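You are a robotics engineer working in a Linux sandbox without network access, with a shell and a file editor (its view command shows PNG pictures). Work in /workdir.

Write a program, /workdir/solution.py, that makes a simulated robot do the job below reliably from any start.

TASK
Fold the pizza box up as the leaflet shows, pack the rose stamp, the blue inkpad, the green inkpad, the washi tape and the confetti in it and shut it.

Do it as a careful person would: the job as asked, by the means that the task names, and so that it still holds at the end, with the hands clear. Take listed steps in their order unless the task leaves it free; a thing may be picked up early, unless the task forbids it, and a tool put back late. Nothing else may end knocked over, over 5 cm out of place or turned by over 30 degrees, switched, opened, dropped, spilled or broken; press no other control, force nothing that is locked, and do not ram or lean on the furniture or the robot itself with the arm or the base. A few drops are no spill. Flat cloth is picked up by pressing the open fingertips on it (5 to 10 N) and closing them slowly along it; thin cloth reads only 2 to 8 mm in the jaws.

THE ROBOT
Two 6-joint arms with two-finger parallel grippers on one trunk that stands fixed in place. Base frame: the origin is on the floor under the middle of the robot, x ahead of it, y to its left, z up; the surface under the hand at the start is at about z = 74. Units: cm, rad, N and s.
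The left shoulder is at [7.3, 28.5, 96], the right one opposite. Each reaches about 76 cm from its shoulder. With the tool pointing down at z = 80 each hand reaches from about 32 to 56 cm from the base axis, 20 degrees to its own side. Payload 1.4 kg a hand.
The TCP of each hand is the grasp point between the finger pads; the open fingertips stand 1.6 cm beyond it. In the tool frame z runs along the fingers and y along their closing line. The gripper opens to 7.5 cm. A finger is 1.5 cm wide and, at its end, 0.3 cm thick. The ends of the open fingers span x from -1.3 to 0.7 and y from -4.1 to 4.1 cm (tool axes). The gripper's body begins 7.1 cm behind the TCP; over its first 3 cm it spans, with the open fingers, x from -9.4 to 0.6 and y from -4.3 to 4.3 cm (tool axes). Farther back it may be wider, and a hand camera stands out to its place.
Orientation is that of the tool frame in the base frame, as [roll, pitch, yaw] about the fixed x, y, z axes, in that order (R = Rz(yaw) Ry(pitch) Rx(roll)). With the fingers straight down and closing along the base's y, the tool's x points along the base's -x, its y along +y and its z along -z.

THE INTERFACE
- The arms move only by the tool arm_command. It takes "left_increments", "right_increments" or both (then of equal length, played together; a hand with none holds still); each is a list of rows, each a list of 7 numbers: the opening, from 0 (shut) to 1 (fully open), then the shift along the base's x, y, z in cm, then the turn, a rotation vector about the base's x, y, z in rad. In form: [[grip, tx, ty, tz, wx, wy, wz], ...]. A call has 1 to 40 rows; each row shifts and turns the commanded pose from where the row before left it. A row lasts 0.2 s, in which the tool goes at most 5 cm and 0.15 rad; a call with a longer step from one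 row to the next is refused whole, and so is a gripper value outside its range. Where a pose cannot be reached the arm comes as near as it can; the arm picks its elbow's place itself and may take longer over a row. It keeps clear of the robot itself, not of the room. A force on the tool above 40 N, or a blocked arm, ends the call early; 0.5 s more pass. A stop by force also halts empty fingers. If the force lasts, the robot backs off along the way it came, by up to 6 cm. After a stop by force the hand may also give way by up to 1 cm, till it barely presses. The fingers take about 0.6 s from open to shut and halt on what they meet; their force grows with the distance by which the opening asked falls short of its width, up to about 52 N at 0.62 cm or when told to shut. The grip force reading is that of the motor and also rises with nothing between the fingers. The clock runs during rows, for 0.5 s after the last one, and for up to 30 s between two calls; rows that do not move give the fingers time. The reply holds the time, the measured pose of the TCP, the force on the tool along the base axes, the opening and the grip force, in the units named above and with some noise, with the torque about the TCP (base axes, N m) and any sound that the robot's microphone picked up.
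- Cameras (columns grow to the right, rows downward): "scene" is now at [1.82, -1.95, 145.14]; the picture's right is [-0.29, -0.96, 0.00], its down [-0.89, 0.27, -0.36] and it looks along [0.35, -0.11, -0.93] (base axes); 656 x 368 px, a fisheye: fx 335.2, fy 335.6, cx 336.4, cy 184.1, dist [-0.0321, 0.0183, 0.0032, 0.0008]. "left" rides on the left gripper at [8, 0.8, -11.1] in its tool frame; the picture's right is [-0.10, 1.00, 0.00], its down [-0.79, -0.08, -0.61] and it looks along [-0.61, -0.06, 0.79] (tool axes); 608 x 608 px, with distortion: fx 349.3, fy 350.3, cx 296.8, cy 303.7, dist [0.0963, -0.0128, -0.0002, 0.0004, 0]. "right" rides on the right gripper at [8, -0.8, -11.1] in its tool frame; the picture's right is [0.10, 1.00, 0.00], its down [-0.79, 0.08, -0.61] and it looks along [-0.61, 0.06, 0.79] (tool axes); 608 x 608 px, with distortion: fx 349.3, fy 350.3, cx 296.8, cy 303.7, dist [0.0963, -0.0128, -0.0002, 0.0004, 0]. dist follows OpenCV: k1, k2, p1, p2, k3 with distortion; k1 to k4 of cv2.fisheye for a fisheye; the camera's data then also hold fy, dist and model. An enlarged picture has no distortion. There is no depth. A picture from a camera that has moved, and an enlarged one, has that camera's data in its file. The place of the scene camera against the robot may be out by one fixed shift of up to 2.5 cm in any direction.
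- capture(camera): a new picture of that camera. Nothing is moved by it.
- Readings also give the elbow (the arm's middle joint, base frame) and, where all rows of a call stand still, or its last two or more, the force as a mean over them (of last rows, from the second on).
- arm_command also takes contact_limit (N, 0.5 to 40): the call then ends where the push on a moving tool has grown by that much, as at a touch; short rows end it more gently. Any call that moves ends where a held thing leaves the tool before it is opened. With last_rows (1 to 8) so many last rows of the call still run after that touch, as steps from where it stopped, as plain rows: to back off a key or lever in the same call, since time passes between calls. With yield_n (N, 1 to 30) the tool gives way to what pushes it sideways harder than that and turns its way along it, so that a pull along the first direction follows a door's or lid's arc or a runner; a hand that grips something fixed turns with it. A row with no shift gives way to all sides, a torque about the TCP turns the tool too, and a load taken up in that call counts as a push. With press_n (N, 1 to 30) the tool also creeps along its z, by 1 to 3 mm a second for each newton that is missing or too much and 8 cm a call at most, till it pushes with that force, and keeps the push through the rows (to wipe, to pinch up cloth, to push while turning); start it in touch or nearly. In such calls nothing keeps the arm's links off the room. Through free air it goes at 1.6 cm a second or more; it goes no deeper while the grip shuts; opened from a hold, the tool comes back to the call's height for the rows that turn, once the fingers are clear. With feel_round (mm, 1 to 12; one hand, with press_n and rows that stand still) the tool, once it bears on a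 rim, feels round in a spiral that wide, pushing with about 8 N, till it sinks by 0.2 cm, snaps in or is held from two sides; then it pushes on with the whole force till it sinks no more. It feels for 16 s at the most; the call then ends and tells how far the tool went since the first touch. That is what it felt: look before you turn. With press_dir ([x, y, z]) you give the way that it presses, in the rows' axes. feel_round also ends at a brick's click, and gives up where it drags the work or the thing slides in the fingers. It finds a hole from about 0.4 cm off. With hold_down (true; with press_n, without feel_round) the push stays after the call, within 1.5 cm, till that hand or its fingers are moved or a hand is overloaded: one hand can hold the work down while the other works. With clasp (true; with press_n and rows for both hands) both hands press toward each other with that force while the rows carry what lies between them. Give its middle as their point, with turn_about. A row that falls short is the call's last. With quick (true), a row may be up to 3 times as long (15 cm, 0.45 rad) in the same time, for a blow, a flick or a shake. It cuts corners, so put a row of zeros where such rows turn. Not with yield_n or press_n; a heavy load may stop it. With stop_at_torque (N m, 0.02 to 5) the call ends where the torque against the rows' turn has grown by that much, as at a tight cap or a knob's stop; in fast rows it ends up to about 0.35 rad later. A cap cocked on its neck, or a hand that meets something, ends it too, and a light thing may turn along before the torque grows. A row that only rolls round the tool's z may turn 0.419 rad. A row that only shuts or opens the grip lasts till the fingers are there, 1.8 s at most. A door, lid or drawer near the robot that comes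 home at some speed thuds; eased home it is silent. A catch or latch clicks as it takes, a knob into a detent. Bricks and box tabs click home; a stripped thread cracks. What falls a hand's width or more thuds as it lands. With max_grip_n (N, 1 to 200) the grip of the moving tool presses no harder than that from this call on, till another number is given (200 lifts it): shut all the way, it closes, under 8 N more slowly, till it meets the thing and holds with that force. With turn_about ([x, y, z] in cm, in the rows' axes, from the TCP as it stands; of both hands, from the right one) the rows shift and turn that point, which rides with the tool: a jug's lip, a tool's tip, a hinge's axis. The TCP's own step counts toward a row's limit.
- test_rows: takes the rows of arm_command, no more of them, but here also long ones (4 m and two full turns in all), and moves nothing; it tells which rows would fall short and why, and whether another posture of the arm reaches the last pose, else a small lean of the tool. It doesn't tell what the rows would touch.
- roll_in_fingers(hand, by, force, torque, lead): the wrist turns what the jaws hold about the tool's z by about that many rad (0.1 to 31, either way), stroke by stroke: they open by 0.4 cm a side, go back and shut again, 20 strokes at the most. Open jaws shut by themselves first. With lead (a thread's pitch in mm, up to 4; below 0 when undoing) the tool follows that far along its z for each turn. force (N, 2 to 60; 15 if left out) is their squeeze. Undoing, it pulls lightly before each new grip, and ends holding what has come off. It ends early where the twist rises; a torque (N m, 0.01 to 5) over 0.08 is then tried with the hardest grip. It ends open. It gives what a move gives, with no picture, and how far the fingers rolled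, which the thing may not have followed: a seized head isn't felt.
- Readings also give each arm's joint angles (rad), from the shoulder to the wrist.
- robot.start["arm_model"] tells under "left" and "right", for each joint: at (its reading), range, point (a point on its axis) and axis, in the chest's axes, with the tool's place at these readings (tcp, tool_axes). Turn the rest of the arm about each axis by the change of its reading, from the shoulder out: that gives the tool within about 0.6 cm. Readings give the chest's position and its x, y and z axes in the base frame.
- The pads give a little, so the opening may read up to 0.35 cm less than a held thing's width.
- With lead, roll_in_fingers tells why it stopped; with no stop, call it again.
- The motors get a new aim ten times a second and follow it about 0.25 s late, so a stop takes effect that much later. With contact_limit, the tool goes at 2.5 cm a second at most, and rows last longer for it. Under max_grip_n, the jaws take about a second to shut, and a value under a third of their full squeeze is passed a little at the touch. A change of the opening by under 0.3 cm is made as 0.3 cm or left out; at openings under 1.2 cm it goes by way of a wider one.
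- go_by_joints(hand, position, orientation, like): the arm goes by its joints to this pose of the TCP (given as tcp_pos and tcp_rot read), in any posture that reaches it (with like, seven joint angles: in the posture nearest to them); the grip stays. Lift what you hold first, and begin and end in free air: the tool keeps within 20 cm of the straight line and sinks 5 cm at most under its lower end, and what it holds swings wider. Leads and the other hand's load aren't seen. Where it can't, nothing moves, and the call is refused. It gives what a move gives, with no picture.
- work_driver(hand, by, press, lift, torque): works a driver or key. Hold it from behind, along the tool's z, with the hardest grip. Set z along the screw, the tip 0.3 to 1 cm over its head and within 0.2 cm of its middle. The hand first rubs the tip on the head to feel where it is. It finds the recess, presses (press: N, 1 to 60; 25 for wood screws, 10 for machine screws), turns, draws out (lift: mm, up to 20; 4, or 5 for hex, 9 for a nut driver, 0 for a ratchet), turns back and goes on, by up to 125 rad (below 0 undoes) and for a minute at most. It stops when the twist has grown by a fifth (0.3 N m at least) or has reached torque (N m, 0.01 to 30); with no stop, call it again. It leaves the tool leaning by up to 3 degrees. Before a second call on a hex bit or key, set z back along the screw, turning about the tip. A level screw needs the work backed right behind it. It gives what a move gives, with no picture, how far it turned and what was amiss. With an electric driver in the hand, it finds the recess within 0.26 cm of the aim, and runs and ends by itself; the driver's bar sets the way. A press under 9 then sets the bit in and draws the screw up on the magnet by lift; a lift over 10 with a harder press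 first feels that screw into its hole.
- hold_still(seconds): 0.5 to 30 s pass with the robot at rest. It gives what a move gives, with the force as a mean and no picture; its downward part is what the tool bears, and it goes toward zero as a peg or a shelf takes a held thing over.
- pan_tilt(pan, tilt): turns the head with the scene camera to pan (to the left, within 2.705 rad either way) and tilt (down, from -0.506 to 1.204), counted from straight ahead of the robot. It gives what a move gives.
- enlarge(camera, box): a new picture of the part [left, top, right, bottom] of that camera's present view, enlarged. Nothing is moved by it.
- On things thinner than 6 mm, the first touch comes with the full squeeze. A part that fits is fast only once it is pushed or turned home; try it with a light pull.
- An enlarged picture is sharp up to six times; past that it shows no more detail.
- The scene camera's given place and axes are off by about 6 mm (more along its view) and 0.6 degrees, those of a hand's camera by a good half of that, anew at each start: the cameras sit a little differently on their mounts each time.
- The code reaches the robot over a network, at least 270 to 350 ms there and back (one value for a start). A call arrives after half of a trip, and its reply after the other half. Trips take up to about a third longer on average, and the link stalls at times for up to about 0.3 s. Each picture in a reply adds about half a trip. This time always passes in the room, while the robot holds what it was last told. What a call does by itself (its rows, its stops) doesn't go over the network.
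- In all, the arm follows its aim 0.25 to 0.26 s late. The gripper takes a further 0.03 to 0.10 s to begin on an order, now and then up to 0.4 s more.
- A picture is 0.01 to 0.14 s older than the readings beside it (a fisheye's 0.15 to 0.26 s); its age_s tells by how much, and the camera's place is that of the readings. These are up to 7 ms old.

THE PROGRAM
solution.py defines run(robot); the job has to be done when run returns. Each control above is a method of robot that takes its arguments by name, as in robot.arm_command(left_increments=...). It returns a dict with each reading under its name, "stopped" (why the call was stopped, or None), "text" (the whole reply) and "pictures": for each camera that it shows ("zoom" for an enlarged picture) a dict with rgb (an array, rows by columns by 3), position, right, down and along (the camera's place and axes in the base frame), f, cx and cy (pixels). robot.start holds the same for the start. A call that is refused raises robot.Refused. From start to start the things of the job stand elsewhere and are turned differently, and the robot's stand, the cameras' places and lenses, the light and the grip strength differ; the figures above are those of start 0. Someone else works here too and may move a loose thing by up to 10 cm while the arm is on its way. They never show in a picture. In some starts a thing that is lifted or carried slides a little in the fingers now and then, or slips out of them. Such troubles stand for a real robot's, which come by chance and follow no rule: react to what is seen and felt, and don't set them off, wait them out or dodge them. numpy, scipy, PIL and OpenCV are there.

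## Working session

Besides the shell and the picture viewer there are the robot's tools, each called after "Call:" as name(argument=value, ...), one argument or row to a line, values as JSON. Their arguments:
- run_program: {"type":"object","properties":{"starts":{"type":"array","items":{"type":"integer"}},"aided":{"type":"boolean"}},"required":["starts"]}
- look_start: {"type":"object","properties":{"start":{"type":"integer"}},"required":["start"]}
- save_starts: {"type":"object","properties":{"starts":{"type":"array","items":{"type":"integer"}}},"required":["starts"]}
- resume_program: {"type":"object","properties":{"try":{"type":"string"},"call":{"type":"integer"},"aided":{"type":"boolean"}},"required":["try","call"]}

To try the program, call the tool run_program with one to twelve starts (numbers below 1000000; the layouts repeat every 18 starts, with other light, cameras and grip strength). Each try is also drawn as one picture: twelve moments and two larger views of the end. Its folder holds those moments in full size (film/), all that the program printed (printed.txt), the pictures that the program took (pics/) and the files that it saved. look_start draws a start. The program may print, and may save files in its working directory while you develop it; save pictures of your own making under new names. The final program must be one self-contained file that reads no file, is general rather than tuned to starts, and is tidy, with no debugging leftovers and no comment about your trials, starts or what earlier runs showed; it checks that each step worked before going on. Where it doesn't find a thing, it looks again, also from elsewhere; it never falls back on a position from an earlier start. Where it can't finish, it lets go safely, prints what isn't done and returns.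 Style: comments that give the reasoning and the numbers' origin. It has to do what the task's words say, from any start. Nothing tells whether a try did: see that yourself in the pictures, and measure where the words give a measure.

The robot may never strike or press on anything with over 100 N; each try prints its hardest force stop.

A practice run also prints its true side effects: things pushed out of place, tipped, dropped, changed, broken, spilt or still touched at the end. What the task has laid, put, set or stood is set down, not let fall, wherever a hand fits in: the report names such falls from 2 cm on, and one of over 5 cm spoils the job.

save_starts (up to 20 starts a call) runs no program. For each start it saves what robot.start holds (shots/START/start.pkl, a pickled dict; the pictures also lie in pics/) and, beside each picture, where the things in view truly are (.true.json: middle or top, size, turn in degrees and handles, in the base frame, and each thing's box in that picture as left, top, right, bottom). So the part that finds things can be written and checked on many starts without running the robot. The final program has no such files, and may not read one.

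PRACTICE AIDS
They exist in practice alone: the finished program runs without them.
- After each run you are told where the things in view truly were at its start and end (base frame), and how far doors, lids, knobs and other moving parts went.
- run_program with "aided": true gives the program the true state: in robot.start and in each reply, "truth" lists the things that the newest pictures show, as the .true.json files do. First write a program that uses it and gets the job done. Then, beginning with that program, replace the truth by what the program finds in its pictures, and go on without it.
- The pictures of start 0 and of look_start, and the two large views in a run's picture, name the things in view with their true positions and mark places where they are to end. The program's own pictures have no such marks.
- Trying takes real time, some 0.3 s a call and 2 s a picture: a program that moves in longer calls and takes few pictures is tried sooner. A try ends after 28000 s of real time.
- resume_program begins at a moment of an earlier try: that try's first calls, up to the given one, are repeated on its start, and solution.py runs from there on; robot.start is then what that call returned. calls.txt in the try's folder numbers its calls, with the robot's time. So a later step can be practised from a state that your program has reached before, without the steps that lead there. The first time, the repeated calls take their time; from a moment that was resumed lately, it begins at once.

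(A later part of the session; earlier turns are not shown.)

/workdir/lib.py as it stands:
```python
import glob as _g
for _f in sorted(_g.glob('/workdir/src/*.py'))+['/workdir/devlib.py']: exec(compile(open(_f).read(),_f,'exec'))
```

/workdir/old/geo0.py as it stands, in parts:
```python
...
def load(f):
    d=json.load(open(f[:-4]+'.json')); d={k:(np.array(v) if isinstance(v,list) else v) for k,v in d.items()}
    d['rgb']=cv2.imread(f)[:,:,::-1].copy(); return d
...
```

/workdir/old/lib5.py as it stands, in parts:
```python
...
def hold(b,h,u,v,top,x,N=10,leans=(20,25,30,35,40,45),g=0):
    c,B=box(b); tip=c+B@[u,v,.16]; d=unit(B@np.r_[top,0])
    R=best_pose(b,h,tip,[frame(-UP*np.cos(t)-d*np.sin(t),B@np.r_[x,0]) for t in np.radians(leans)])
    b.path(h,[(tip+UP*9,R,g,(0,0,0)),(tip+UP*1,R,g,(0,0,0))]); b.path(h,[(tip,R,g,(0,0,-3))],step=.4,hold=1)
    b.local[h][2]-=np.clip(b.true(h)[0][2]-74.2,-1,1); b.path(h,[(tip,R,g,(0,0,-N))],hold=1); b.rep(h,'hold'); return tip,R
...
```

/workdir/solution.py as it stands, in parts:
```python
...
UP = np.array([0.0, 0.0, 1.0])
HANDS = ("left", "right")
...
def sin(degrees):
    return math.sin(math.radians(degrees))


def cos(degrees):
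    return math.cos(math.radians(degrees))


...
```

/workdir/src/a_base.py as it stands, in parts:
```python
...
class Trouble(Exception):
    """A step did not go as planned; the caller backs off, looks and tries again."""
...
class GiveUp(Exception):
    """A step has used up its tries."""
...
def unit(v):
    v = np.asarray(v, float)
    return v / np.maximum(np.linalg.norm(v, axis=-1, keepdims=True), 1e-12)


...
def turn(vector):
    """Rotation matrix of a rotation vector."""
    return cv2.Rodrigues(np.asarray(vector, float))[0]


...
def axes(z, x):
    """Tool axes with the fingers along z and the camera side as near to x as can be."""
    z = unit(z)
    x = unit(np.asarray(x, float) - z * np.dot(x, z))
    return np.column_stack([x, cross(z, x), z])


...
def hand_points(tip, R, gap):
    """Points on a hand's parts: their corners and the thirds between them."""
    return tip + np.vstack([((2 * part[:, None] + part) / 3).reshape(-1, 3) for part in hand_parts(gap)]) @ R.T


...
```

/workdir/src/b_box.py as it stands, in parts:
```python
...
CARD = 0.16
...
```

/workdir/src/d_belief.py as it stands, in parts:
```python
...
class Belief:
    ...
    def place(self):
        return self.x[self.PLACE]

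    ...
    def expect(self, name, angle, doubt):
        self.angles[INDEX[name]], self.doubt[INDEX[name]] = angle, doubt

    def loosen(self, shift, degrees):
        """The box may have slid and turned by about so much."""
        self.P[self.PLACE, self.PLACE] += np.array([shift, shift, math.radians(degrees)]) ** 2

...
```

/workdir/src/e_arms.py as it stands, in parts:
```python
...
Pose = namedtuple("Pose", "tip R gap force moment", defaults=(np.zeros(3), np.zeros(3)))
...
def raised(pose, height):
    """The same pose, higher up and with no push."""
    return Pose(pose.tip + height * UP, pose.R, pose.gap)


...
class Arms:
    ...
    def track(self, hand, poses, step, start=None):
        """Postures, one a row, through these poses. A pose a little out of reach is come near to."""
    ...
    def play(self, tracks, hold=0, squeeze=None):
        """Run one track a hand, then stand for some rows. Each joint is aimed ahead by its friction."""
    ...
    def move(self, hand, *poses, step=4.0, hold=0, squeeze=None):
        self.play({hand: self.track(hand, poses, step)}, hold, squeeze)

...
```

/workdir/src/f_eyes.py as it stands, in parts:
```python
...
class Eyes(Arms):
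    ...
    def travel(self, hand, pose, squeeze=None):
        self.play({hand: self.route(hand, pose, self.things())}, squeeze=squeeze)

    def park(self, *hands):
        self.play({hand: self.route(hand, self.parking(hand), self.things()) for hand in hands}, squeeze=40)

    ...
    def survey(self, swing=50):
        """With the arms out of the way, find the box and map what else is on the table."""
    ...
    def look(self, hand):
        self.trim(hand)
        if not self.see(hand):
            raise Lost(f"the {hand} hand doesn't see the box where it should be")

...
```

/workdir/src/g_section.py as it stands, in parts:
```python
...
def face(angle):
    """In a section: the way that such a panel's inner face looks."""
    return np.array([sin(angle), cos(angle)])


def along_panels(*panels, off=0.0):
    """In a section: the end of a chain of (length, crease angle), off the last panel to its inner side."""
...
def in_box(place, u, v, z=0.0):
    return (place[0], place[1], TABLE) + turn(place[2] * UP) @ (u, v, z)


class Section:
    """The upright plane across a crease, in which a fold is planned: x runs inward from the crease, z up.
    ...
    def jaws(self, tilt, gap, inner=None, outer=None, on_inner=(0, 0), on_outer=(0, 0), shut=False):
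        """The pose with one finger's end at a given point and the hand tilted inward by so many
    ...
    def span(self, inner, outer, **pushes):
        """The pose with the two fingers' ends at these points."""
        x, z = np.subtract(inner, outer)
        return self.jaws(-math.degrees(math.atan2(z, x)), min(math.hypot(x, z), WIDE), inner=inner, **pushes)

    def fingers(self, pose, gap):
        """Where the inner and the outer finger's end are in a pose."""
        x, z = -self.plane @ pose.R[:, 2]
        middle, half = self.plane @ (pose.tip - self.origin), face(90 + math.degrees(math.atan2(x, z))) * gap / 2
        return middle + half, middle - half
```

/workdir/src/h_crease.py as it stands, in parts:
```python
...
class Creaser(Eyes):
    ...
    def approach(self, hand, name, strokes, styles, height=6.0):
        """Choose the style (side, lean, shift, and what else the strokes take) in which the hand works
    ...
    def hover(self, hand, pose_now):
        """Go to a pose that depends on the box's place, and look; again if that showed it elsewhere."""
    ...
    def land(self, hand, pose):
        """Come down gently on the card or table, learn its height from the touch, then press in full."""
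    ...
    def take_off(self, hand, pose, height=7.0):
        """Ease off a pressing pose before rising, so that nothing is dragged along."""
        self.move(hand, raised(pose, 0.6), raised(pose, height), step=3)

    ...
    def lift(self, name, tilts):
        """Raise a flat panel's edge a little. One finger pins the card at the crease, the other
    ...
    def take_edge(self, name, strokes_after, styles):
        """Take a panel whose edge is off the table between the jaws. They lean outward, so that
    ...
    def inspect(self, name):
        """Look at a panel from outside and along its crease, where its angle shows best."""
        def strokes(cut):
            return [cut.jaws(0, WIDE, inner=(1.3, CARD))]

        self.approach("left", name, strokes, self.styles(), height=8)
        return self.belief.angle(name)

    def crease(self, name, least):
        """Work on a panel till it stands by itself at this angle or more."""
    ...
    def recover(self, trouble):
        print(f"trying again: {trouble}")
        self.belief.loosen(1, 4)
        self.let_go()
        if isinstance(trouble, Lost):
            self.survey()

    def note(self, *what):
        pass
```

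```bash
cd /workdir && cat > src/i_tray.py <<'E'
# ---------------------------------------------------------------- ears and front wall

def swept(poses):
    """Points on a hand in all these poses."""
    return np.vstack([hand_points(*pose[:3]) for pose in poses])


class Folder(Creaser):
    """Turns the ears in and rolls the front wall over them. One hand pins the light box down meanwhile."""

    def pin(self, hand, spots, headings, force, avoid):
        """Press the shut fingers on one of these spots (u, v) of the flat card. The hand leans
        toward one of these headings (degrees from +u), clear of the points that the other will sweep."""
        def pose(spot, heading, lean, roll):
            away = turn((self.belief.place[2] + math.radians(heading)) * UP)[:, 0]
            R = axes(-cos(lean) * UP - sin(lean) * away, turn(math.radians(roll) * UP) @ away)
            return Pose(in_box(self.belief.place, *spot, CARD + 0.4 * sin(lean)), R, 0.0, -force * UP)

        options = [(spot, heading, lean, roll) for lean in (25, 33, 41) for spot in spots for heading in headings
                   for roll in (90, -90, 45, -45)]
        option = self.choose(hand, options, lambda o: [pose(*o), raised(pose(*o), 7)], avoid, enough=0.22)
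        self.note("pin", option, self.last_ease)
        self.hover(hand, lambda: raised(pose(*option), 7))
        self.land(hand, pose(*option))
        return pose(*option)

    def turn_ear(self, name, top):
        """Pinch an ear from above and roll the wrist, which folds it nearly flat onto its side wall."""
        su, sv = (-1 if name[-1] == "L" else 1), (-1 if name[-2] == "F" else 1)
        start = max(self.belief.angle(name), 0)

        def pose(angle, side, gap=0.0, ahead=0.0):
            def run(angle):
                return turn(self.belief.place[2] * UP) @ (-su * sin(angle), sv * cos(angle), 0)

            # 1.4 cm of the fingers hold it; their slanted side needs more room at the crease.
            tip = in_box(self.belief.place, su * 8.13, sv * 6.78, 3.7) + (4.3 + 0.3 * side) * run(angle)
            return Pose(tip, axes(-UP, side * run(angle + ahead)), gap)

        def strokes(side, ahead):
            return [pose(start, side, 6, ahead)] + [pose(angle, side) for angle in np.linspace(start + ahead, top, 6)]

        # Where the wrist's range is short, the jaws come down already turned a little.
        side, ahead = self.choose("left", [(s, a) for a in (0, 12, 24) for s in (-1, 1)], lambda o: strokes(*o))
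        self.note("ear", name, side, ahead, self.last_ease)
        spots = [(0, -15)] if sv > 0 else [(-6 * su, -16.5), (-3 * su, -16.5)]
        headings = (-90, -110, -70) if sv > 0 else (-73, -55, -90) if su < 0 else (-143, -160, -125)
        pinned = self.pin("right", spots, headings, 12, swept(strokes(side, ahead)))
        self.hover("left", lambda: raised(pose(start, side, 6, ahead), 6))
        start = max(self.belief.angle(name), 0)
        self.move("left", raised(pose(start, side, 6, ahead), 3), pose(start, side, 6, ahead), step=2)
        self.move("left", pose(start + ahead, side), hold=4)
        self.belief.expect(name, start, 10)
        if not 0.07 < self.posture["left"].gap < 0.5:
            raise Trouble("the jaws missed the ear")
        self.belief.expect(name, 90, 15)
        self.move("left", *[pose(angle, side)._replace(moment=su * sv * (10 + angle / 8) * UP)
                            for angle in np.linspace(start + ahead + 10, top, 9)], hold=1)
        self.note("rolled")
        self.move("left", *[pose(angle, side) for angle in np.linspace(top - 10, 90, 4)])
        self.move("left", pose(90, side, 3.5), hold=2)
        self.move("left", raised(pose(90, side, 3.5), 7))
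        self.belief.expect(name, 89, 6)
        self.belief.loosen(0.3, 1)
        self.look("left")
        self.park("left")
        self.take_off("right", pinned)

    def fold_ear(self, name):
        for tries in range(5):
            if self.belief.angle(name) > 78:
                return
            try:
                self.park("left")
                self.turn_ear(name, 168 + min(tries, 2))
            except Trouble as trouble:
                self.recover(trouble)
                self.survey()
        raise GiveUp(f"the {name} doesn't stay in")

    @staticmethod
    def on_front(wall, roll, far):
        """In the front's section: a point this far along the outer face of the inner wall, when the
        front wall is up by one angle and the two creases of its top have rolled by another."""
        return along_panels((5.17, wall), (0.58, roll / 2), (far, roll / 2), off=-CARD / 2)

    def lift_front(self, cut):
        """Raise the 11 cm long front. It is too wide to be spanned, so one finger pushes against
        its cut edge and lifts that by friction. A first short lift leaves the edge off the table,
        where the pad takes a better hold."""
        def at_edge(wall, roll, depth, tilt, push):
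            x, z = self.on_front(wall, roll, 5.09) - depth * ray(90 + tilt)
            return cut.jaws(tilt, 3, outer=(x, max(z, 0.05)), on_outer=(push, 0))

        def on_table(x, push):
            return cut.jaws(-8, 3, outer=(x, 0.05), on_outer=(push, -3))

        def engage():
            self.move("right", on_table(-12, 0), on_table(-10.84, 7), step=0.7, hold=1)
            off = cut.fingers(self.pose("right"), 3)[1][0] + 10.84
            self.note("edge", off)
            if abs(off) > 1.3:
                raise Trouble("the finger didn't catch the front's edge")
            cut.origin += off * cut.plane[0]

        self.land("right", cut.jaws(-8, 3, outer=(-12.3, 0), on_outer=(0, -4)))
        engage()
        self.move("right", at_edge(1, 2, 0, -8, 4), at_edge(5, 8, 0, -6, 4), at_edge(1, 2, 0, -8, 3), step=0.6)
        self.move("right", cut.jaws(-8, 3, outer=(-12.3, 0.5)), step=1.5)
        engage()
        self.belief.expect("front", 20, 12)
        self.move("right", *[at_edge(*stage) for stage in (
            (1, 4, 0, -8, 4), (8, 18, 0.2, -4, 4), (20, 26, 0.2, 0, 3), (40, 28, 0.3, 0, 1.5), (60, 28, 0.4, 0, 1.5))], step=1)
        self.note("front up")
        self.move("right", at_edge(40, 28, 0.5, -10, 0), at_edge(20, 15, 0.5, -25, 0), cut.jaws(-40, 3, outer=(-14, 4)))

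    def wrench(self, cut, wall, roll, stand_off=0.0):
        """The upper finger pushes the inner wall on, while the lower one backs the front wall."""
        far = np.interp(wall + roll, (26, 100, 180, 240), (2.6, 3.5, 3.5, 3.2))
        push = np.interp(wall + roll, (50, 110, 185, 210, 240), (0, 1, 3, 3, 2)) * face(wall + roll) * (stand_off == 0)
        upper = self.on_front(wall, roll, far) - stand_off * face(wall + roll)
        if roll < 45:
            tilt, gap = -60, np.interp(wall, (26, 55), (1, 5))
            return cut.jaws(tilt, gap, inner=upper - 0.3 * face(90 + tilt), on_inner=push)
        lower = along_panels((np.interp(roll, (75, 100, 150), (3.8, 3.6, 2.5)), wall), off=-0.7 if roll < 140 else -0.3)
        across = unit(upper - lower)
        return cut.span(upper - 0.3 * across * max(0, across @ face(wall + roll)), lower, on_inner=push)

    FRONT_WAY = ((26, 0), (40, 10), (55, 15), (70, 18), (85, 22), (86, 55), (86, 75), (86, 100), (86, 125), (87, 150))

    def front_strokes(self, cut):
        return ([cut.jaws(-8, 3, outer=(-12.3, 0)), cut.jaws(0, 3, outer=(-3, 9.5))]
                + [self.wrench(cut, *stage) for stage in self.FRONT_WAY[::3]] + [cut.span((2.4, 1.8), (-0.3, 1.8))])

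    def roll_front(self):
        """Stand the front wall up, roll the inner wall over the ears and squeeze the two together."""
        belief = self.belief
        style = self.choose("right", [(1, lean) for lean in (0, -10, 10, -20, 20)],
                            lambda style: self.front_strokes(Section(belief.place, "front", *style)))
        self.note("front", style, self.last_ease)

        def cut():
            return Section(belief.place, "front", *style)

        def state():
            return belief.angle("front"), max(belief.angle("top") + belief.angle("inner"), 0)

        def ready():
            pose = self.wrench(cut(), *state(), stand_off=1.0)
            return pose._replace(tip=pose.tip - 4 * pose.R[:, 2])

        pinned = self.pin("left", [(-2.5, 0.8), (-2.5, 2)], (90, 105, 75), 20, swept(self.front_strokes(cut())[1:]))
        for _ in range(4):
            if state()[0] > 19:
                break
            self.hover("right", lambda: cut().jaws(-8, 3, outer=(-12.3, 6)))
            self.lift_front(cut())
            self.look("right")
            self.note("front set", state())
        else:
            raise Trouble("the front doesn't come up")
        self.hover("right", ready)
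        wall, roll = state()
        way = [(max(w, wall), max(r, roll)) for w, r in self.FRONT_WAY if r > roll or w > wall]
        for name, angle in (("front", 55), ("top", 45), ("inner", 25)):
            belief.expect(name, angle, 20)
        self.move("right", self.wrench(cut(), wall, roll, 1.0), *[self.wrench(cut(), *stage) for stage in way], step=1.2, hold=1)
        self.note("wrenched")
        self.take_off("left", pinned)
        self.park("left")
        self.move("right", cut().span((2.2, 3), (-0.3, 3)), cut().span((2.4, 1.8), (-0.3, 1.8)), step=1, hold=2)
        self.note("down")
        self.move("right", cut().span((0.66, 1.8), (-0.08, 1.8), shut=True), hold=6, squeeze=35)
        self.note("shut", self.posture["right"].gap)
        if 0.55 < self.posture["right"].gap < 0.95:  # the double wall is 0.74 cm thick
            for name, angle in (("front", 90), ("top", 83), ("inner", 97), ("earFL", 90), ("earFR", 90), ("sideL", 90), ("sideR", 90)):
                belief.expect(name, angle, 2)
        self.move("right", cut().jaws(0, 4, inner=(2.3, 2.2)), hold=2)
        self.move("right", cut().jaws(-17, 4, inner=(1.3, 9)))
        belief.loosen(0.7, 2)
        self.look("right")

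    @staticmethod
    def saddle(cut, force):
        """The tilted, slightly open jaws sit on the front wall's top like a V and press it down."""
        return cut.jaws(-40, 2.2, inner=(1.1, 4.8), on_inner=(0, -force))

    def hold_front(self, force, shift=0.0):
        cut, = self.approach("right", "front", lambda cut: [self.saddle(cut, force)], [(1, lean, shift) for lean in (0, 12, -12, 24)], 5)
        self.move("right", raised(self.saddle(cut, 0), 1.7), step=2)
        self.move("right", self.saddle(cut, 4), step=0.4)
        self.move("right", self.saddle(cut, force), step=0.8, hold=2)
        return cut

    def leave_front(self, cut):
        self.move("right", self.saddle(cut, 0), cut.jaws(-45, 2.2, inner=(-1, 6.3)), cut.jaws(-45, 2.2, inner=(-5, 7.5)), step=2.5)

    def fold_front(self):
        """Roll the front over, then press on it till both tabs have clicked into the bottom."""
        presses = iter(((12, 0), (16, 4.5), (16, -4.5), (22, 0)))
        for _ in range(9):
            try:
                if self.belief.angle("top") + self.belief.angle("inner") < 170 or self.belief.angle("front") < 84:
                    self.park("right")
                    self.heard = ""
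                    self.roll_front()
                    continue
                press = next(presses, None)
                if self.heard.count("click") >= 2 or press is None:
                    return
                self.leave_front(self.hold_front(*press))
                self.note("pressed", self.heard)
                self.look("right")
            except Trouble as trouble:
                self.recover(trouble)
                self.survey()
        raise GiveUp("the front wall doesn't lock")


E
cat > src/j_lid.py <<'E'
# ---------------------------------------------------------------- the lid

def on_lid(wall, lid, far, off=0.0):
    """In the back's section: a point this far along the lid, with the back wall and the lid at these angles."""
    return along_panels((5.14, wall), (far, lid), off=off)


def on_flap(wall, lid, flap, far, off=0.0):
    return along_panels((5.14, wall), (13.2, lid), (far, flap), off=off)


class Closer(Folder):
    """Raises the back wall and shuts the lid."""

    # Back wall, lid and the hand's tilt on the way up; the wrist can't follow the flap all the way.
    LID_WAY = ((10, 5, 0), (25, 8, 12), (45, 10, 25), (65, 10, 35), (80, 10, 42), (90, 10, 48), (70, 10, 35), (48, 10, 18))

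    def raise_back(self):
        """Carry the lid up by its flap till the back wall stands; let go, it sinks back half way."""
        def carry(cut, wall, lid, tilt, far=2.8, gap=0.0):
            back = Section(self.belief.place, "back", -1, cut.lean)
            return back.jaws(tilt, gap, inner=on_flap(wall, lid, 90 + tilt - wall - lid, far) + gap / 2 * face(90 + tilt))

        def strokes(cut, depth):
            return [carry(cut, *stage) for stage in self.LID_WAY[:6]]

        front = self.hold_front(5)
        styles = [(-1, lean, 0.0, tilt) for tilt in (-25, -15) for lean in (20, 30, 10, 38)]
        cut, depth, _ = self.take_edge("flap", strokes, styles)
        self.note("raise", self.last_ease)
        for name, angle in (("back", 43), ("lid", 5), ("flap", 45)):
            self.belief.expect(name, angle, 15)
        self.move("left", *[carry(cut, *stage, cut.width - depth) for stage in self.LID_WAY[:6]], step=2, hold=1)
        self.note("lid up")
        self.move("left", *[carry(cut, *stage, cut.width - depth) for stage in self.LID_WAY[6:]], step=2)
        self.move("left", carry(cut, *self.LID_WAY[-1], 3, 4.5), hold=2)
        self.move("left", carry(cut, *self.LID_WAY[-1], 8, 4.5))
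        self.leave_front(front)
        self.park(*HANDS)

    def fold_back(self):
        for tries in range(8):
            try:
                if self.belief.angle("back") > 30:
                    return
                if self.inspect("flap") < 16:
                    self.lift("flap", (33, 27) if tries else (25,))
                    continue
                self.park("left")
                self.raise_back()
            except Trouble as trouble:
                self.recover(trouble)
            self.survey()
        raise GiveUp("the back wall doesn't come up")

    @staticmethod
    def behind_lid(cut, wall, lid, stand_off=0.3):
        """The upper finger is at the middle of the lid's outside; the lower one trails."""
        return cut.jaws(np.interp(wall + lid, (50, 123), (-62, -50)), WIDE, inner=on_lid(wall, lid, 6.6, -stand_off))

    @staticmethod
    def on_top(cut, lid, force=0.0):
        """The upper finger is on the lid, and the lower one keeps the back wall upright."""
        pose = cut.span(on_lid(90, lid, 6.4, -0.3), (-0.04, 3.9))
        return pose._replace(force=-force * UP)

    def lid_strokes(self, cut):
        wall, lid = self.belief.angle("back"), self.belief.angle("lid")
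        return [self.behind_lid(cut, wall, lid, 2), self.behind_lid(cut, 90, 33), self.on_top(cut, 66), self.on_top(cut, 90)]

    def guide(self, cut, lid, flap, far, push, stand_off=0.35):
        """The right hand's shut fingers touch the outside of the flap."""
        x, z = on_flap(90, lid, flap, far, -stand_off)
        return cut.jaws(-48, 0, inner=(14.12 - x, z), on_inner=(push, 0))

    def shut_lid(self):
        """The left hand pushes the lid over from behind, while the right one holds the box.

        The flap must not be creased to a right angle, for only its spring against the inner wall
        keeps the lid down. It would land on the front wall, so the right hand tucks it in."""
        belief = self.belief
        style = self.choose("left", [(-1, lean) for lean in (15, 25, 5, 35)],
                            lambda style: self.lid_strokes(Section(belief.place, "back", *style)))
        self.note("shut", style, self.last_ease)
        front = self.hold_front(4)
        back = Section(belief.place, "back", *style)
        wall, lid = belief.angle("back"), belief.angle("lid")
        self.travel("left", self.behind_lid(back, wall, lid, 3.5))
        way = [(max(w, wall), max(a, lid)) for w, a in ((60, 6), (80, 8), (90, 15), (90, 33))]
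        for name, angle in (("back", 48), ("lid", 30)):
            belief.expect(name, angle, 20)
        self.move("left", self.behind_lid(back, wall, lid, 1), *[self.behind_lid(back, *stage) for stage in way], step=2)
        self.move("left", self.on_top(back, 50), self.on_top(back, 66), step=1, hold=1)
        self.note("half")
        self.leave_front(front)
        self.move("right", front.jaws(-48, 0, inner=(-6, 12)), front.jaws(-48, 0, inner=(-4, 14.5)), hold=1)
        self.note("off")
        lid, flap = 61, belief.angle("flap")
        self.move("right", self.guide(front, lid, flap, 3.2, 0, 1.5), step=2)
        for stage in ((lid, 70, 3.2, 0.7), (63, 85, 3.2, 1.4), (64, 98, 3.2, 2), (67, 112, 3.2, 2.5)):
            self.move("right", self.guide(front, *stage), step=1, hold=1)
            self.note("guide", stage)
        for top, tip, push in ((73, (2.06, 7.3), 2.5), (80, (1.76, 6.5), 2.3), (80, (1.16, 6.2), 2), (84, (0.56, 6.2), 1)):
            self.play({"left": self.track("left", [self.on_top(back, top, 1)], 1),
                       "right": self.track("right", [front.jaws(-48, 0, inner=tip, on_inner=(push, 0))], 1)}, hold=1)
            self.note("tuck", top, tip)
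        self.move("right", front.jaws(-48, 0, inner=(-2, 7.5)), front.jaws(-48, 0, inner=(-5, 12)), step=2)
        self.move("left", self.on_top(back, 87, 3), self.on_top(back, 90, 3), self.on_top(back, 92, 10), step=0.7, hold=2)
        self.note("pressed")
        down = self.on_top(back, 90)
        self.move("left", *[down._replace(tip=down.tip + (x, z) @ back.plane) for x, z in ((-0.7, 1.5), (-0.7, 6), (-6, 12))], step=2)
        for name, angle in (("back", 88), ("lid", 93), ("flap", 86), ("wingL", 90), ("wingR", 90)):
            belief.expect(name, angle, 5)
        belief.loosen(0.7, 2)


E
cat > t4.py <<'E'
from lib import *
class Stop(Exception): pass
class Rb:
    Refused=Exception
    start=pickle.load(open('shots/3/start.pkl','rb'))
j=Closer(Rb()); log=[]
def hov(*a,**k): raise Stop
ch=j.choose
def choose(*a,**k):
    o=ch(*a,**k); log.append(j.last_ease); return o
j.choose=choose; j.hover=hov; j.travel=hov
def ev(f):
    log.clear()
    try: f()
    except Stop: return '/'.join(f'{100*x:3.0f}' for x in log)
def raise_():
    j.hold_front=lambda f:None; j.belief.expect('flap',20,1); j.raise_back()
def shut():
    j.hold_front=lambda f:None; j.belief.expect('back',43,1); j.shut_lid()
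steps=[(e,lambda e=e:j.turn_ear(e,168)) for e in ('earBL','earBR','earFL','earFR')]+[('front',j.roll_front),('saddle',lambda:Folder.hold_front(j,5)),('raise',raise_),('shut',shut)]
for nm,f in steps:
  for yaw in (-20,0,15):
    out=[]
    for y in (8,15,22,29):
        row=[]
        for x in (37,41,44):
            j.belief.x[:3]=x,y,np.radians(yaw); row.append(ev(f))
        out.append(' '.join(row))
    print(f'{nm:6}{yaw:4}',' | '.join(out))
E
time python3 t4.py
```

```text
0 ear earBL -1 0 0.58 |  
0 pin [[0 -15] -90 25 45] 0.24 |  
0 ear earBL -1 0 0.69 |  
0 pin [[0 -15] -90 25 -90] 0.45 |  
0 ear earBL -1 0 0.67 |  
0 pin [[0 -15] -90 25 -90] 0.55 |  
0 ear earBL -1 0 0.59 |  
0 pin [[0 -15] -90 25 45] 0.24 |  
0 ear earBL -1 0 0.8 |  
0 pin [[0 -15] -90 25 -90] 0.43 |  
0 ear earBL -1 0 0.72 |  
0 pin [[0 -15] -90 25 -90] 0.55 |  
0 ear earBL -1 0 0.58 |  
0 pin [[0 -15] -90 25 90] 0.25 |  
0 ear earBL -1 0 0.6 |  
0 pin [[0 -15] -90 25 90] 0.24 |  
0 ear earBL -1 0 0.57 |  
0 pin [[0 -15] -90 25 -90] 0.55 |  
0 ear earBL -1 0 0.36 |  
0 pin [[0 -15] -90 25 45] 0.24 |  
0 ear earBL -1 0 0.35 |  
0 pin [[0 -15] -90 25 90] 0.32 |  
0 ear earBL -1 0 0.35 |  
0 pin [[0 -15] -90 25 90] 0.27 |  
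earBL  -20  58/ 24  69/ 45  67/ 55 |  59/ 24  80/ 43  72/ 55 |  58/ 25  60/ 24  57/ 55 |  36/ 24  35/ 32  35/ 27
0 ear earBL -1 0 0.2 |  
0 pin [[0 -15] -90 25 -90] 0.55 |  
0 ear earBL -1 0 0.24 |  
0 pin [[0 -15] -90 25 -90] 0.55 |  
0 ear earBL -1 0 0.26 |  
0 pin [[0 -15] -90 25 -90] 0.55 |  
0 ear earBL -1 0 0.38 |  
0 pin [[0 -15] -90 25 -90] 0.55 |  
0 ear earBL -1 0 0.5 |  
0 pin [[0 -15] -90 25 -90] 0.55 |  
0 ear earBL -1 0 0.49 |  
0 pin [[0 -15] -90 25 -90] 0.55 |  
0 ear earBL -1 0 0.39 |  
0 pin [[0 -15] -90 25 -90] 0.55 |  
0 ear earBL -1 0 0.68 |  
0 pin [[0 -15] -90 25 -90] 0.55 |  
0 ear earBL -1 0 0.72 |  
0 pin [[0 -15] -90 25 -90] 0.55 |  
0 ear earBL -1 0 0.38 |  
0 pin [[0 -15] -90 25 -90] 0.55 |  
0 ear earBL -1 0 0.7 |  
0 pin [[0 -15] -90 25 -90] 0.33 |  
0 ear earBL -1 0 0.77 |  
0 pin [[0 -15] -90 25 45] 0.24 |  
earBL    0  20/ 55  24/ 55  26/ 55 |  38/ 55  50/ 55  49/ 55 |  39/ 55  68/ 55  72/ 55 |  38/ 55  70/ 33  77/ 24
0 ear earBL -1 24 0.23 |  
0 pin [[0 -15] -90 25 -90] 0.55 |  
0 ear earBL -1 24 0.29 |  
0 pin [[0 -15] -90 25 -90] 0.5 |  
0 ear earBL -1 12 0.11 |  
0 pin [[0 -15] -90 25 -90] 0.34 |  
0 ear earBL -1 0 0.1 |  
0 pin [[0 -15] -90 25 -90] 0.55 |  
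0 ear earBL -1 0 0.12 |  
0 pin [[0 -15] -90 25 -90] 0.44 |  
0 ear earBL -1 0 0.13 |  
0 pin [[0 -15] -110 25 -90] 0.55 |  
0 ear earBL -1 0 0.14 |  
0 pin [[0 -15] -90 25 -90] 0.46 |  
0 ear earBL -1 0 0.34 |  
0 pin [[0 -15] -110 25 -90] 0.55 |  
0 ear earBL -1 0 0.4 |  
0 pin [[0 -15] -110 33 -90] 0.45 |  
0 ear earBL -1 0 0.2 |  
0 pin [[0 -15] -90 25 45] 0.24 |  
0 ear earBL -1 0 0.48 |  
0 pin [[0 -15] -110 33 -90] 0.35 |  
0 ear earBL -1 0 0.64 |  
0 pin [[0 -15] -110 33 45] 0.28 |  
earBL   15  23/ 55  29/ 50  11/ 34 |  10/ 55  12/ 44  13/ 55 |  14/ 46  34/ 55  40/ 45 |  20/ 24  48/ 35  64/ 28
0 ear earBR 1 0 0.56 |  
0 pin [[0 -15] -90 25 45] 0.32 |  
0 ear earBR 1 0 0.48 |  
0 pin [[0 -15] -90 25 -90] 0.45 |  
0 ear earBR 1 0 0.32 |  
0 pin [[0 -15] -90 25 -90] 0.47 |  
0 ear earBR 1 0 0.41 |  
0 pin [[0 -15] -90 25 45] 0.3 |  
0 ear earBR 1 0 0.38 |  
0 pin [[0 -15] -90 25 -90] 0.43 |  
0 ear earBR 1 0 0.37 |  
0 pin [[0 -15] -90 25 -90] 0.47 |  
0 ear earBR 1 0 0.24 |  
0 pin [[0 -15] -90 25 90] 0.25 |  
0 ear earBR 1 0 0.23 |  
0 pin [[0 -15] -90 25 90] 0.24 |  
0 ear earBR 1 0 0.23 |  
0 pin [[0 -15] -90 25 -90] 0.47 |  
0 ear earBR 1 12 0.28 |  
0 pin [[0 -15] -90 25 45] 0.3 |  
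0 ear earBR 1 12 0.29 |  
0 pin [[0 -15] -90 25 90] 0.32 |  
0 ear earBR 1 12 0.29 |  
0 pin [[0 -15] -90 25 90] 0.27 |  
earBR  -20  56/ 32  48/ 45  32/ 47 |  41/ 30  38/ 43  37/ 47 |  24/ 25  23/ 24  23/ 47 |  28/ 30  29/ 32  29/ 27
0 ear earBR 1 0 0.32 |  
0 pin [[0 -15] -90 25 -90] 0.47 |  
0 ear earBR 1 0 0.35 |  
0 pin [[0 -15] -90 25 -90] 0.47 |  
0 ear earBR 1 0 0.38 |  
0 pin [[0 -15] -90 25 -90] 0.47 |  
0 ear earBR 1 0 0.49 |  
0 pin [[0 -15] -90 25 -90] 0.47 |  
0 ear earBR 1 0 0.51 |  
0 pin [[0 -15] -90 25 -90] 0.47 |  
0 ear earBR 1 0 0.52 |  
0 pin [[0 -15] -90 25 -90] 0.47 |  
0 ear earBR 1 0 0.51 |  
0 pin [[0 -15] -90 25 -90] 0.47 |  
0 ear earBR 1 0 0.51 |  
0 pin [[0 -15] -90 25 -90] 0.47 |  
0 ear earBR 1 0 0.51 |  
0 pin [[0 -15] -90 25 -90] 0.47 |  
0 ear earBR 1 0 0.34 |  
0 pin [[0 -15] -90 25 -90] 0.47 |  
0 ear earBR 1 0 0.35 |  
0 pin [[0 -15] -90 25 -90] 0.33 |  
0 ear earBR 1 0 0.36 |  
0 pin [[0 -15] -90 25 45] 0.4 |  
earBR    0  32/ 47  35/ 47  38/ 47 |  49/ 47  51/ 47  52/ 47 |  51/ 47  51/ 47  51/ 47 |  34/ 47  35/ 33  36/ 40
0 ear earBR 1 0 0.09 |  
0 pin [[0 -15] -90 25 -90] 0.47 |  
0 ear earBR 1 0 0.12 |  
0 pin [[0 -15] -90 25 -90] 0.47 |  
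0 ear earBR 1 0 0.14 |  
0 pin [[0 -15] -90 25 -90] 0.34 |  
0 ear earBR 1 0 0.26 |  
0 pin [[0 -15] -90 25 -90] 0.47 |  
0 ear earBR 1 0 0.28 |  
0 pin [[0 -15] -90 25 -90] 0.44 |  
0 ear earBR 1 0 0.29 |  
0 pin [[0 -15] -110 25 -90] 0.55 |  
0 ear earBR 1 0 0.45 |  
0 pin [[0 -15] -90 25 -90] 0.46 |  
0 ear earBR 1 0 0.45 |  
0 pin [[0 -15] -110 25 -90] 0.55 |  
0 ear earBR 1 0 0.45 |  
0 pin [[0 -15] -110 33 -90] 0.45 |  
0 ear earBR 1 0 0.54 |  
0 pin [[0 -15] -90 25 45] 0.3 |  
0 ear earBR 1 0 0.56 |  
0 pin [[0 -15] -110 33 -90] 0.35 |  
0 ear earBR 1 0 0.57 |  
0 pin [[0 -15] -110 33 45] 0.31 |  
earBR   15   9/ 47  12/ 47  14/ 34 |  26/ 47  28/ 44  29/ 55 |  45/ 46  45/ 55  45/ 45 |  54/ 30  56/ 35  57/ 31
0 ear earFL -1 12 0.15 |  
0 pin [[6 -16.5] -55 33 -90] 0.24 |  
0 ear earFL -1 0 0.24 |  
0 pin [[6 -16.5] -73 41 -90] 0.25 |  
0 ear earFL -1 0 0.42 |  
0 pin [[6 -16.5] -73 41 -90] 0.25 |  
0 ear earFL -1 12 0.16 |  
0 pin [[6 -16.5] -55 33 -90] 0.24 |  
0 ear earFL -1 0 0.24 |  
0 pin [[6 -16.5] -73 41 -90] 0.25 |  
0 ear earFL -1 0 0.45 |  
0 pin [[6 -16.5] -73 41 -90] 0.25 |  
0 ear earFL -1 12 0.15 |  
0 pin [[6 -16.5] -55 33 -90] 0.24 |  
0 ear earFL -1 0 0.24 |  
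0 pin [[6 -16.5] -73 41 -90] 0.25 |  
0 ear earFL -1 0 0.42 |  
0 pin [[6 -16.5] -73 41 -90] 0.25 |  
0 ear earFL -1 12 0.16 |  
0 pin [[6 -16.5] -55 33 -90] 0.24 |  
0 ear earFL -1 0 0.24 |  
0 pin [[6 -16.5] -73 41 -90] 0.25 |  
0 ear earFL -1 0 0.45 |  
0 pin [[6 -16.5] -73 41 -90] 0.25 |  
earFL  -20  15/ 24  24/ 25  42/ 25 |  16/ 24  24/ 25  45/ 25 |  15/ 24  24/ 25  42/ 25 |  16/ 24  24/ 25  45/ 25
0 ear earFL -1 0 0 |  
0 pin [[6 -16.5] -73 41 -90] 0.25 |  
0 ear earFL -1 0 0.08 |  
0 pin [[6 -16.5] -73 41 -90] 0.25 |  
0 ear earFL -1 0 0.12 |  
0 pin [[6 -16.5] -90 41 -90] 0.21 |  
0 ear earFL -1 0 0.19 |  
0 pin [[6 -16.5] -73 41 -90] 0.25 |  
0 ear earFL -1 0 0.26 |  
0 pin [[6 -16.5] -73 41 -90] 0.25 |  
0 ear earFL -1 0 0.29 |  
0 pin [[6 -16.5] -90 41 -90] 0.21 |  
0 ear earFL -1 0 0.39 |  
0 pin [[6 -16.5] -73 41 -90] 0.25 |  
0 ear earFL -1 0 0.47 |  
0 pin [[6 -16.5] -90 41 -90] 0.21 |  
0 ear earFL -1 0 0.49 |  
0 pin [[6 -16.5] -90 41 -90] 0.21 |  
0 ear earFL -1 0 0.38 |  
0 pin [[6 -16.5] -90 41 -90] 0.21 |  
0 ear earFL -1 0 0.7 |  
0 pin [[6 -16.5] -90 41 -90] 0.21 |  
0 ear earFL -1 0 0.71 |  
0 pin [[3 -16.5] -90 41 -90] 0.14 |  
earFL    0   0/ 25   8/ 25  12/ 21 |  19/ 25  26/ 25  29/ 21 |  39/ 25  47/ 21  49/ 21 |  38/ 21  70/ 21  71/ 14
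0 ear earFL -1 0 -0.3 |  
0 pin [[6 -16.5] -90 41 -90] 0.21 |  
0 ear earFL -1 0 -0.23 |  
0 pin [[3 -16.5] -90 41 -90] 0.14 |  
0 ear earFL -1 0 -0.18 |  
0 pin [[3 -16.5] -90 33 -45] -0.15 |  
0 ear earFL -1 0 -0.12 |  
0 pin [[6 -16.5] -90 41 -90] 0.21 |  
0 ear earFL -1 0 -0.06 |  
0 pin [[3 -16.5] -90 41 -90] 0.14 |  
0 ear earFL -1 0 -0.02 |  
0 pin [[6 -16.5] -90 33 45] -0.16 |  
0 ear earFL -1 0 0.11 |  
0 pin [[3 -16.5] -90 41 -90] 0.14 |  
0 ear earFL -1 0 0.15 |  
0 pin [[6 -16.5] -90 41 45] -0.09 |  
0 ear earFL -1 0 0.18 |  
0 pin [[6 -16.5] -90 41 45] -0.1 |  
0 ear earFL -1 0 0.38 |  
0 pin [[6 -16.5] -90 41 45] -0.09 |  
0 ear earFL -1 0 0.39 |  
0 pin [[3 -16.5] -90 33 45] -0.18 |  
0 ear earFL -1 0 0.4 |  
0 pin [[3 -16.5] -90 41 45] -0.2 |  
earFL   15 -30/ 21 -23/ 14 -18/-15 | -12/ 21  -6/ 14  -2/-16 |  11/ 14  15/ -9  18/-10 |  38/ -9  39/-18  40/-20
0 ear earFR 1 0 0.12 |  
0 pin [[-6 -16.5] -125 25 45] -0.04 |  
0 ear earFR 1 0 0.18 |  
0 pin [[-6 -16.5] -125 33 45] 0.06 |  
0 ear earFR 1 0 -0.18 |  
0 pin [[-6 -16.5] -160 33 90] 0.16 |  
0 ear earFR 1 0 0.25 |  
0 pin [[-6 -16.5] -125 25 45] -0.06 |  
0 ear earFR 1 0 0.29 |  
0 pin [[-6 -16.5] -125 33 45] 0.07 |  
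0 ear earFR 1 0 0.33 |  
0 pin [[-6 -16.5] -160 33 90] 0.16 |  
0 ear earFR 1 0 0.39 |  
0 pin [[-6 -16.5] -125 25 45] -0.04 |  
0 ear earFR 1 0 0.43 |  
0 pin [[-6 -16.5] -125 33 45] 0.06 |  
0 ear earFR 1 0 0.46 |  
0 pin [[-6 -16.5] -160 33 90] 0.16 |  
0 ear earFR 1 0 0.56 |  
0 pin [[-6 -16.5] -125 25 45] -0.06 |  
0 ear earFR 1 0 0.59 |  
0 pin [[-6 -16.5] -125 33 45] 0.07 |  
0 ear earFR 1 0 0.57 |  
0 pin [[-6 -16.5] -160 33 90] 0.16 |  
earFR  -20  12/ -4  18/  6 -18/ 16 |  25/ -6  29/  7  33/ 16 |  39/ -4  43/  6  46/ 16 |  56/ -6  59/  7  57/ 16
0 ear earFR 1 24 0.27 |  
0 pin [[-6 -16.5] -143 25 -90] 0.11 |  
0 ear earFR 1 12 0.07 |  
0 pin [[-6 -16.5] -160 33 -90] 0.22 |  
0 ear earFR 1 0 -0.26 |  
0 pin [[-6 -16.5] -143 41 -90] 0.29 |  
0 ear earFR 1 12 0.19 |  
0 pin [[-3 -16.5] -143 41 -90] 0.1 |  
0 ear earFR 1 12 0.23 |  
0 pin [[-6 -16.5] -125 41 45] 0.2 |  
0 ear earFR 1 12 0.25 |  
0 pin [[-6 -16.5] -143 41 -90] 0.28 |  
0 ear earFR 1 0 0.12 |  
0 pin [[-3 -16.5] -143 41 -90] 0.12 |  
0 ear earFR 1 0 0.15 |  
0 pin [[-6 -16.5] -125 33 90] 0.22 |  
0 ear earFR 1 0 0.17 |  
0 pin [[-6 -16.5] -143 41 -90] 0.29 |  
0 ear earFR 1 0 0.29 |  
0 pin [[-3 -16.5] -143 41 -90] 0.11 |  
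0 ear earFR 1 0 0.31 |  
0 pin [[-6 -16.5] -125 33 90] 0.22 |  
0 ear earFR 1 0 0.32 |  
0 pin [[-6 -16.5] -143 41 -90] 0.29 |  
earFR    0  27/ 11   7/ 22 -26/ 29 |  19/ 10  23/ 20  25/ 28 |  12/ 12  15/ 22  17/ 29 |  29/ 11  31/ 22  32/ 29
0 ear earFR 1 24 0.06 |  
0 pin [[-6 -16.5] -143 41 -90] 0.23 |  
0 ear earFR 1 12 -0.1 |  
0 pin [[-6 -16.5] -143 41 -90] 0.28 |  
0 ear earFR 1 0 -0.28 |  
0 pin [[-6 -16.5] -143 41 -90] 0.29 |  
0 ear earFR 1 24 0.19 |  
0 pin [[-6 -16.5] -143 33 90] 0.21 |  
0 ear earFR 1 24 0.23 |  
0 pin [[-6 -16.5] -143 41 90] 0.29 |  
0 ear earFR 1 12 0.05 |  
0 pin [[-6 -16.5] -143 41 90] 0.28 |  
0 ear earFR 1 12 0.13 |  
0 pin [[-6 -16.5] -143 41 -90] 0.23 |  
0 ear earFR 1 12 0.16 |  
0 pin [[-6 -16.5] -143 41 90] 0.28 |  
0 ear earFR 1 12 0.18 |  
0 pin [[-6 -16.5] -143 41 90] 0.28 |  
0 ear earFR 1 12 0.3 |  
0 pin [[-6 -16.5] -125 41 90] 0.23 |  
0 ear earFR 1 0 0.1 |  
0 pin [[-6 -16.5] -143 41 90] 0.29 |  
0 ear earFR 1 0 0.11 |  
0 pin [[-6 -16.5] -143 41 90] 0.29 |  
earFR   15   6/ 23 -10/ 28 -28/ 29 |  19/ 21  23/ 29   5/ 28 |  13/ 23  16/ 28  18/ 28 |  30/ 23  10/ 29  11/ 29
0 front [1 -10] 0.21 |  
0 pin [[-2.5 2] 105 25 90] 0.31 |  
0 front [1 0] 0.29 |  
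0 pin [[-2.5 2] 90 25 90] 0.25 |  
0 front [1 0] 0.29 |  
0 pin [[-2.5 2] 90 25 90] 0.25 |  
0 front [1 -10] 0.19 |  
0 pin [[-2.5 2] 105 25 90] 0.31 |  
0 front [1 10] 0.2 |  
0 pin [[-2.5 2] 105 25 90] 0.23 |  
0 front [1 20] 0.26 |  
0 pin [[-2.5 2] 90 33 90] 0.3 |  
0 front [1 20] -0.19 |  
0 pin [[-2.5 2] 90 33 90] 0.3 |  
0 front [1 20] -0.35 |  
0 pin [[-2.5 2] 90 33 90] 0.3 |  
0 front [1 20] -0.39 |  
0 pin [[-2.5 2] 90 33 90] 0.3 |  
0 front [1 20] -0.61 |  
0 pin [[-2.5 2] 90 33 90] 0.3 |  
0 front [1 20] -0.76 |  
0 pin [[-2.5 2] 90 33 90] 0.28 |  
0 front [1 20] -0.89 |  
0 pin [[-2.5 2] 105 33 90] 0.26 |  
front  -20  21/ 31  29/ 25  29/ 25 |  19/ 31  20/ 23  26/ 30 | -19/ 30 -35/ 30 -39/ 30 | -61/ 30 -76/ 28 -89/ 26
0 front [1 0] 0.29 |  
0 pin [[-2.5 2] 90 25 90] 0.25 |  
0 front [1 0] 0.27 |  
0 pin [[-2.5 2] 90 25 90] 0.25 |  
0 front [1 10] 0.28 |  
0 pin [[-2.5 2] 105 25 90] 0.23 |  
0 front [1 0] 0.15 |  
0 pin [[-2.5 2] 90 25 90] 0.25 |  
0 front [1 10] 0.24 |  
0 pin [[-2.5 2] 105 25 90] 0.23 |  
0 front [1 20] 0.26 |  
0 pin [[-2.5 2] 90 33 90] 0.3 |  
0 front [1 20] 0.09 |  
0 pin [[-2.5 2] 90 33 90] 0.3 |  
0 front [1 20] -0.29 |  
0 pin [[-2.5 2] 90 33 90] 0.3 |  
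0 front [1 -10] -0.34 |  
0 pin [[-2.5 2] 105 25 90] 0.31 |  
0 front [1 -20] -0.51 |  
0 pin [[-2.5 0.8] 105 25 90] 0.23 |  
0 front [1 -10] -0.49 |  
0 pin [[-2.5 2] 105 25 90] 0.31 |  
0 front [1 0] -0.4 |  
0 pin [[-2.5 2] 90 25 90] 0.25 |  
front    0  29/ 25  27/ 25  28/ 23 |  15/ 25  24/ 23  26/ 30 |   9/ 30 -29/ 30 -34/ 31 | -51/ 23 -49/ 31 -40/ 25
0 front [1 0] 0.29 |  
0 pin [[-2.5 2] 90 25 90] 0.25 |  
0 front [1 10] 0.28 |  
0 pin [[-2.5 2] 105 25 90] 0.23 |  
0 front [1 10] 0.28 |  
0 pin [[-2.5 2] 105 25 90] 0.23 |  
0 front [1 10] 0.28 |  
0 pin [[-2.5 2] 105 25 90] 0.23 |  
0 front [1 20] 0.26 |  
0 pin [[-2.5 2] 90 33 90] 0.3 |  
0 front [1 20] 0.26 |  
0 pin [[-2.5 2] 90 33 90] 0.3 |  
0 front [1 20] 0.07 |  
0 pin [[-2.5 2] 90 33 90] 0.3 |  
0 front [1 20] -0.3 |  
0 pin [[-2.5 2] 90 33 90] 0.3 |  
0 front [1 20] -0.44 |  
0 pin [[-2.5 2] 90 33 90] 0.3 |  
0 front [1 0] -0.41 |  
0 pin [[-2.5 2] 90 25 90] 0.25 |  
0 front [1 10] -0.32 |  
0 pin [[-2.5 2] 105 25 90] 0.23 |  
0 front [1 10] -0.51 |  
0 pin [[-2.5 2] 105 25 90] 0.23 |  
front   15  29/ 25  28/ 23  28/ 23 |  28/ 23  26/ 30  26/ 30 |   7/ 30 -30/ 30 -44/ 30 | -41/ 25 -32/ 23 -51/ 23
saddle -20  28  55  72 |  24  55  72 |  28  55  72 |  24  55  70
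saddle   0  72  72  72 |  72  72  72 |  72  72  55 |  64  24  51
saddle  15  72  72  53 |  72  55  70 |  52  70  46 |  56  65  48
raise  -20  24  28  29 |  51  53  37 |  41  20  33 |  31  31  13
raise    0  19  27  31 |  21  33  36 |  31  33  33 |  57  54  48
raise   15 -25 -27 -33 | -22   5  12 |   0  11  22 |  26  24  21
0 shut [-1 15] 0.13 |  
0 shut [-1 25] 0.11 |  
0 shut [-1 25] 0.11 |  
0 shut [-1 25] 0.11 |  
0 shut [-1 35] 0.07 |  
0 shut [-1 35] 0.07 |  
0 shut [-1 35] 0.06 |  
0 shut [-1 35] -0.06 |  
0 shut [-1 35] -0.27 |  
0 shut [-1 35] -0.54 |  
0 shut [-1 35] -0.6 |  
0 shut [-1 35] -0.65 |  
shut   -20  13  11  11 |  11   7   7 |   6  -6 -27 | -54 -60 -65
0 shut [-1 15] 0.13 |  
0 shut [-1 15] 0.13 |  
0 shut [-1 15] 0.13 |  
0 shut [-1 15] 0.13 |  
0 shut [-1 15] 0.13 |  
0 shut [-1 15] 0.13 |  
0 shut [-1 15] 0.13 |  
0 shut [-1 15] 0.11 |  
0 shut [-1 25] 0.11 |  
0 shut [-1 35] 0.07 |  
0 shut [-1 35] 0.07 |  
0 shut [-1 35] 0.07 |  
shut     0  13  13  13 |  13  13  13 |  13  11  11 |   7   7   7
0 shut [-1 5] 0.07 |  
0 shut [-1 15] 0.13 |  
0 shut [-1 15] 0.13 |  
0 shut [-1 5] 0.04 |  
0 shut [-1 15] 0.13 |  
0 shut [-1 15] 0.13 |  
0 shut [-1 15] 0.13 |  
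0 shut [-1 15] 0.13 |  
0 shut [-1 15] 0.13 |  
0 shut [-1 15] 0.13 |  
0 shut [-1 15] 0.13 |  
0 shut [-1 15] 0.13 |  
shut    15   7  13  13 |   4  13  13 |  13  13  13 |  13  13  13
real	0m13.630s
user	0m13.700s
sys	0m0.068s
```

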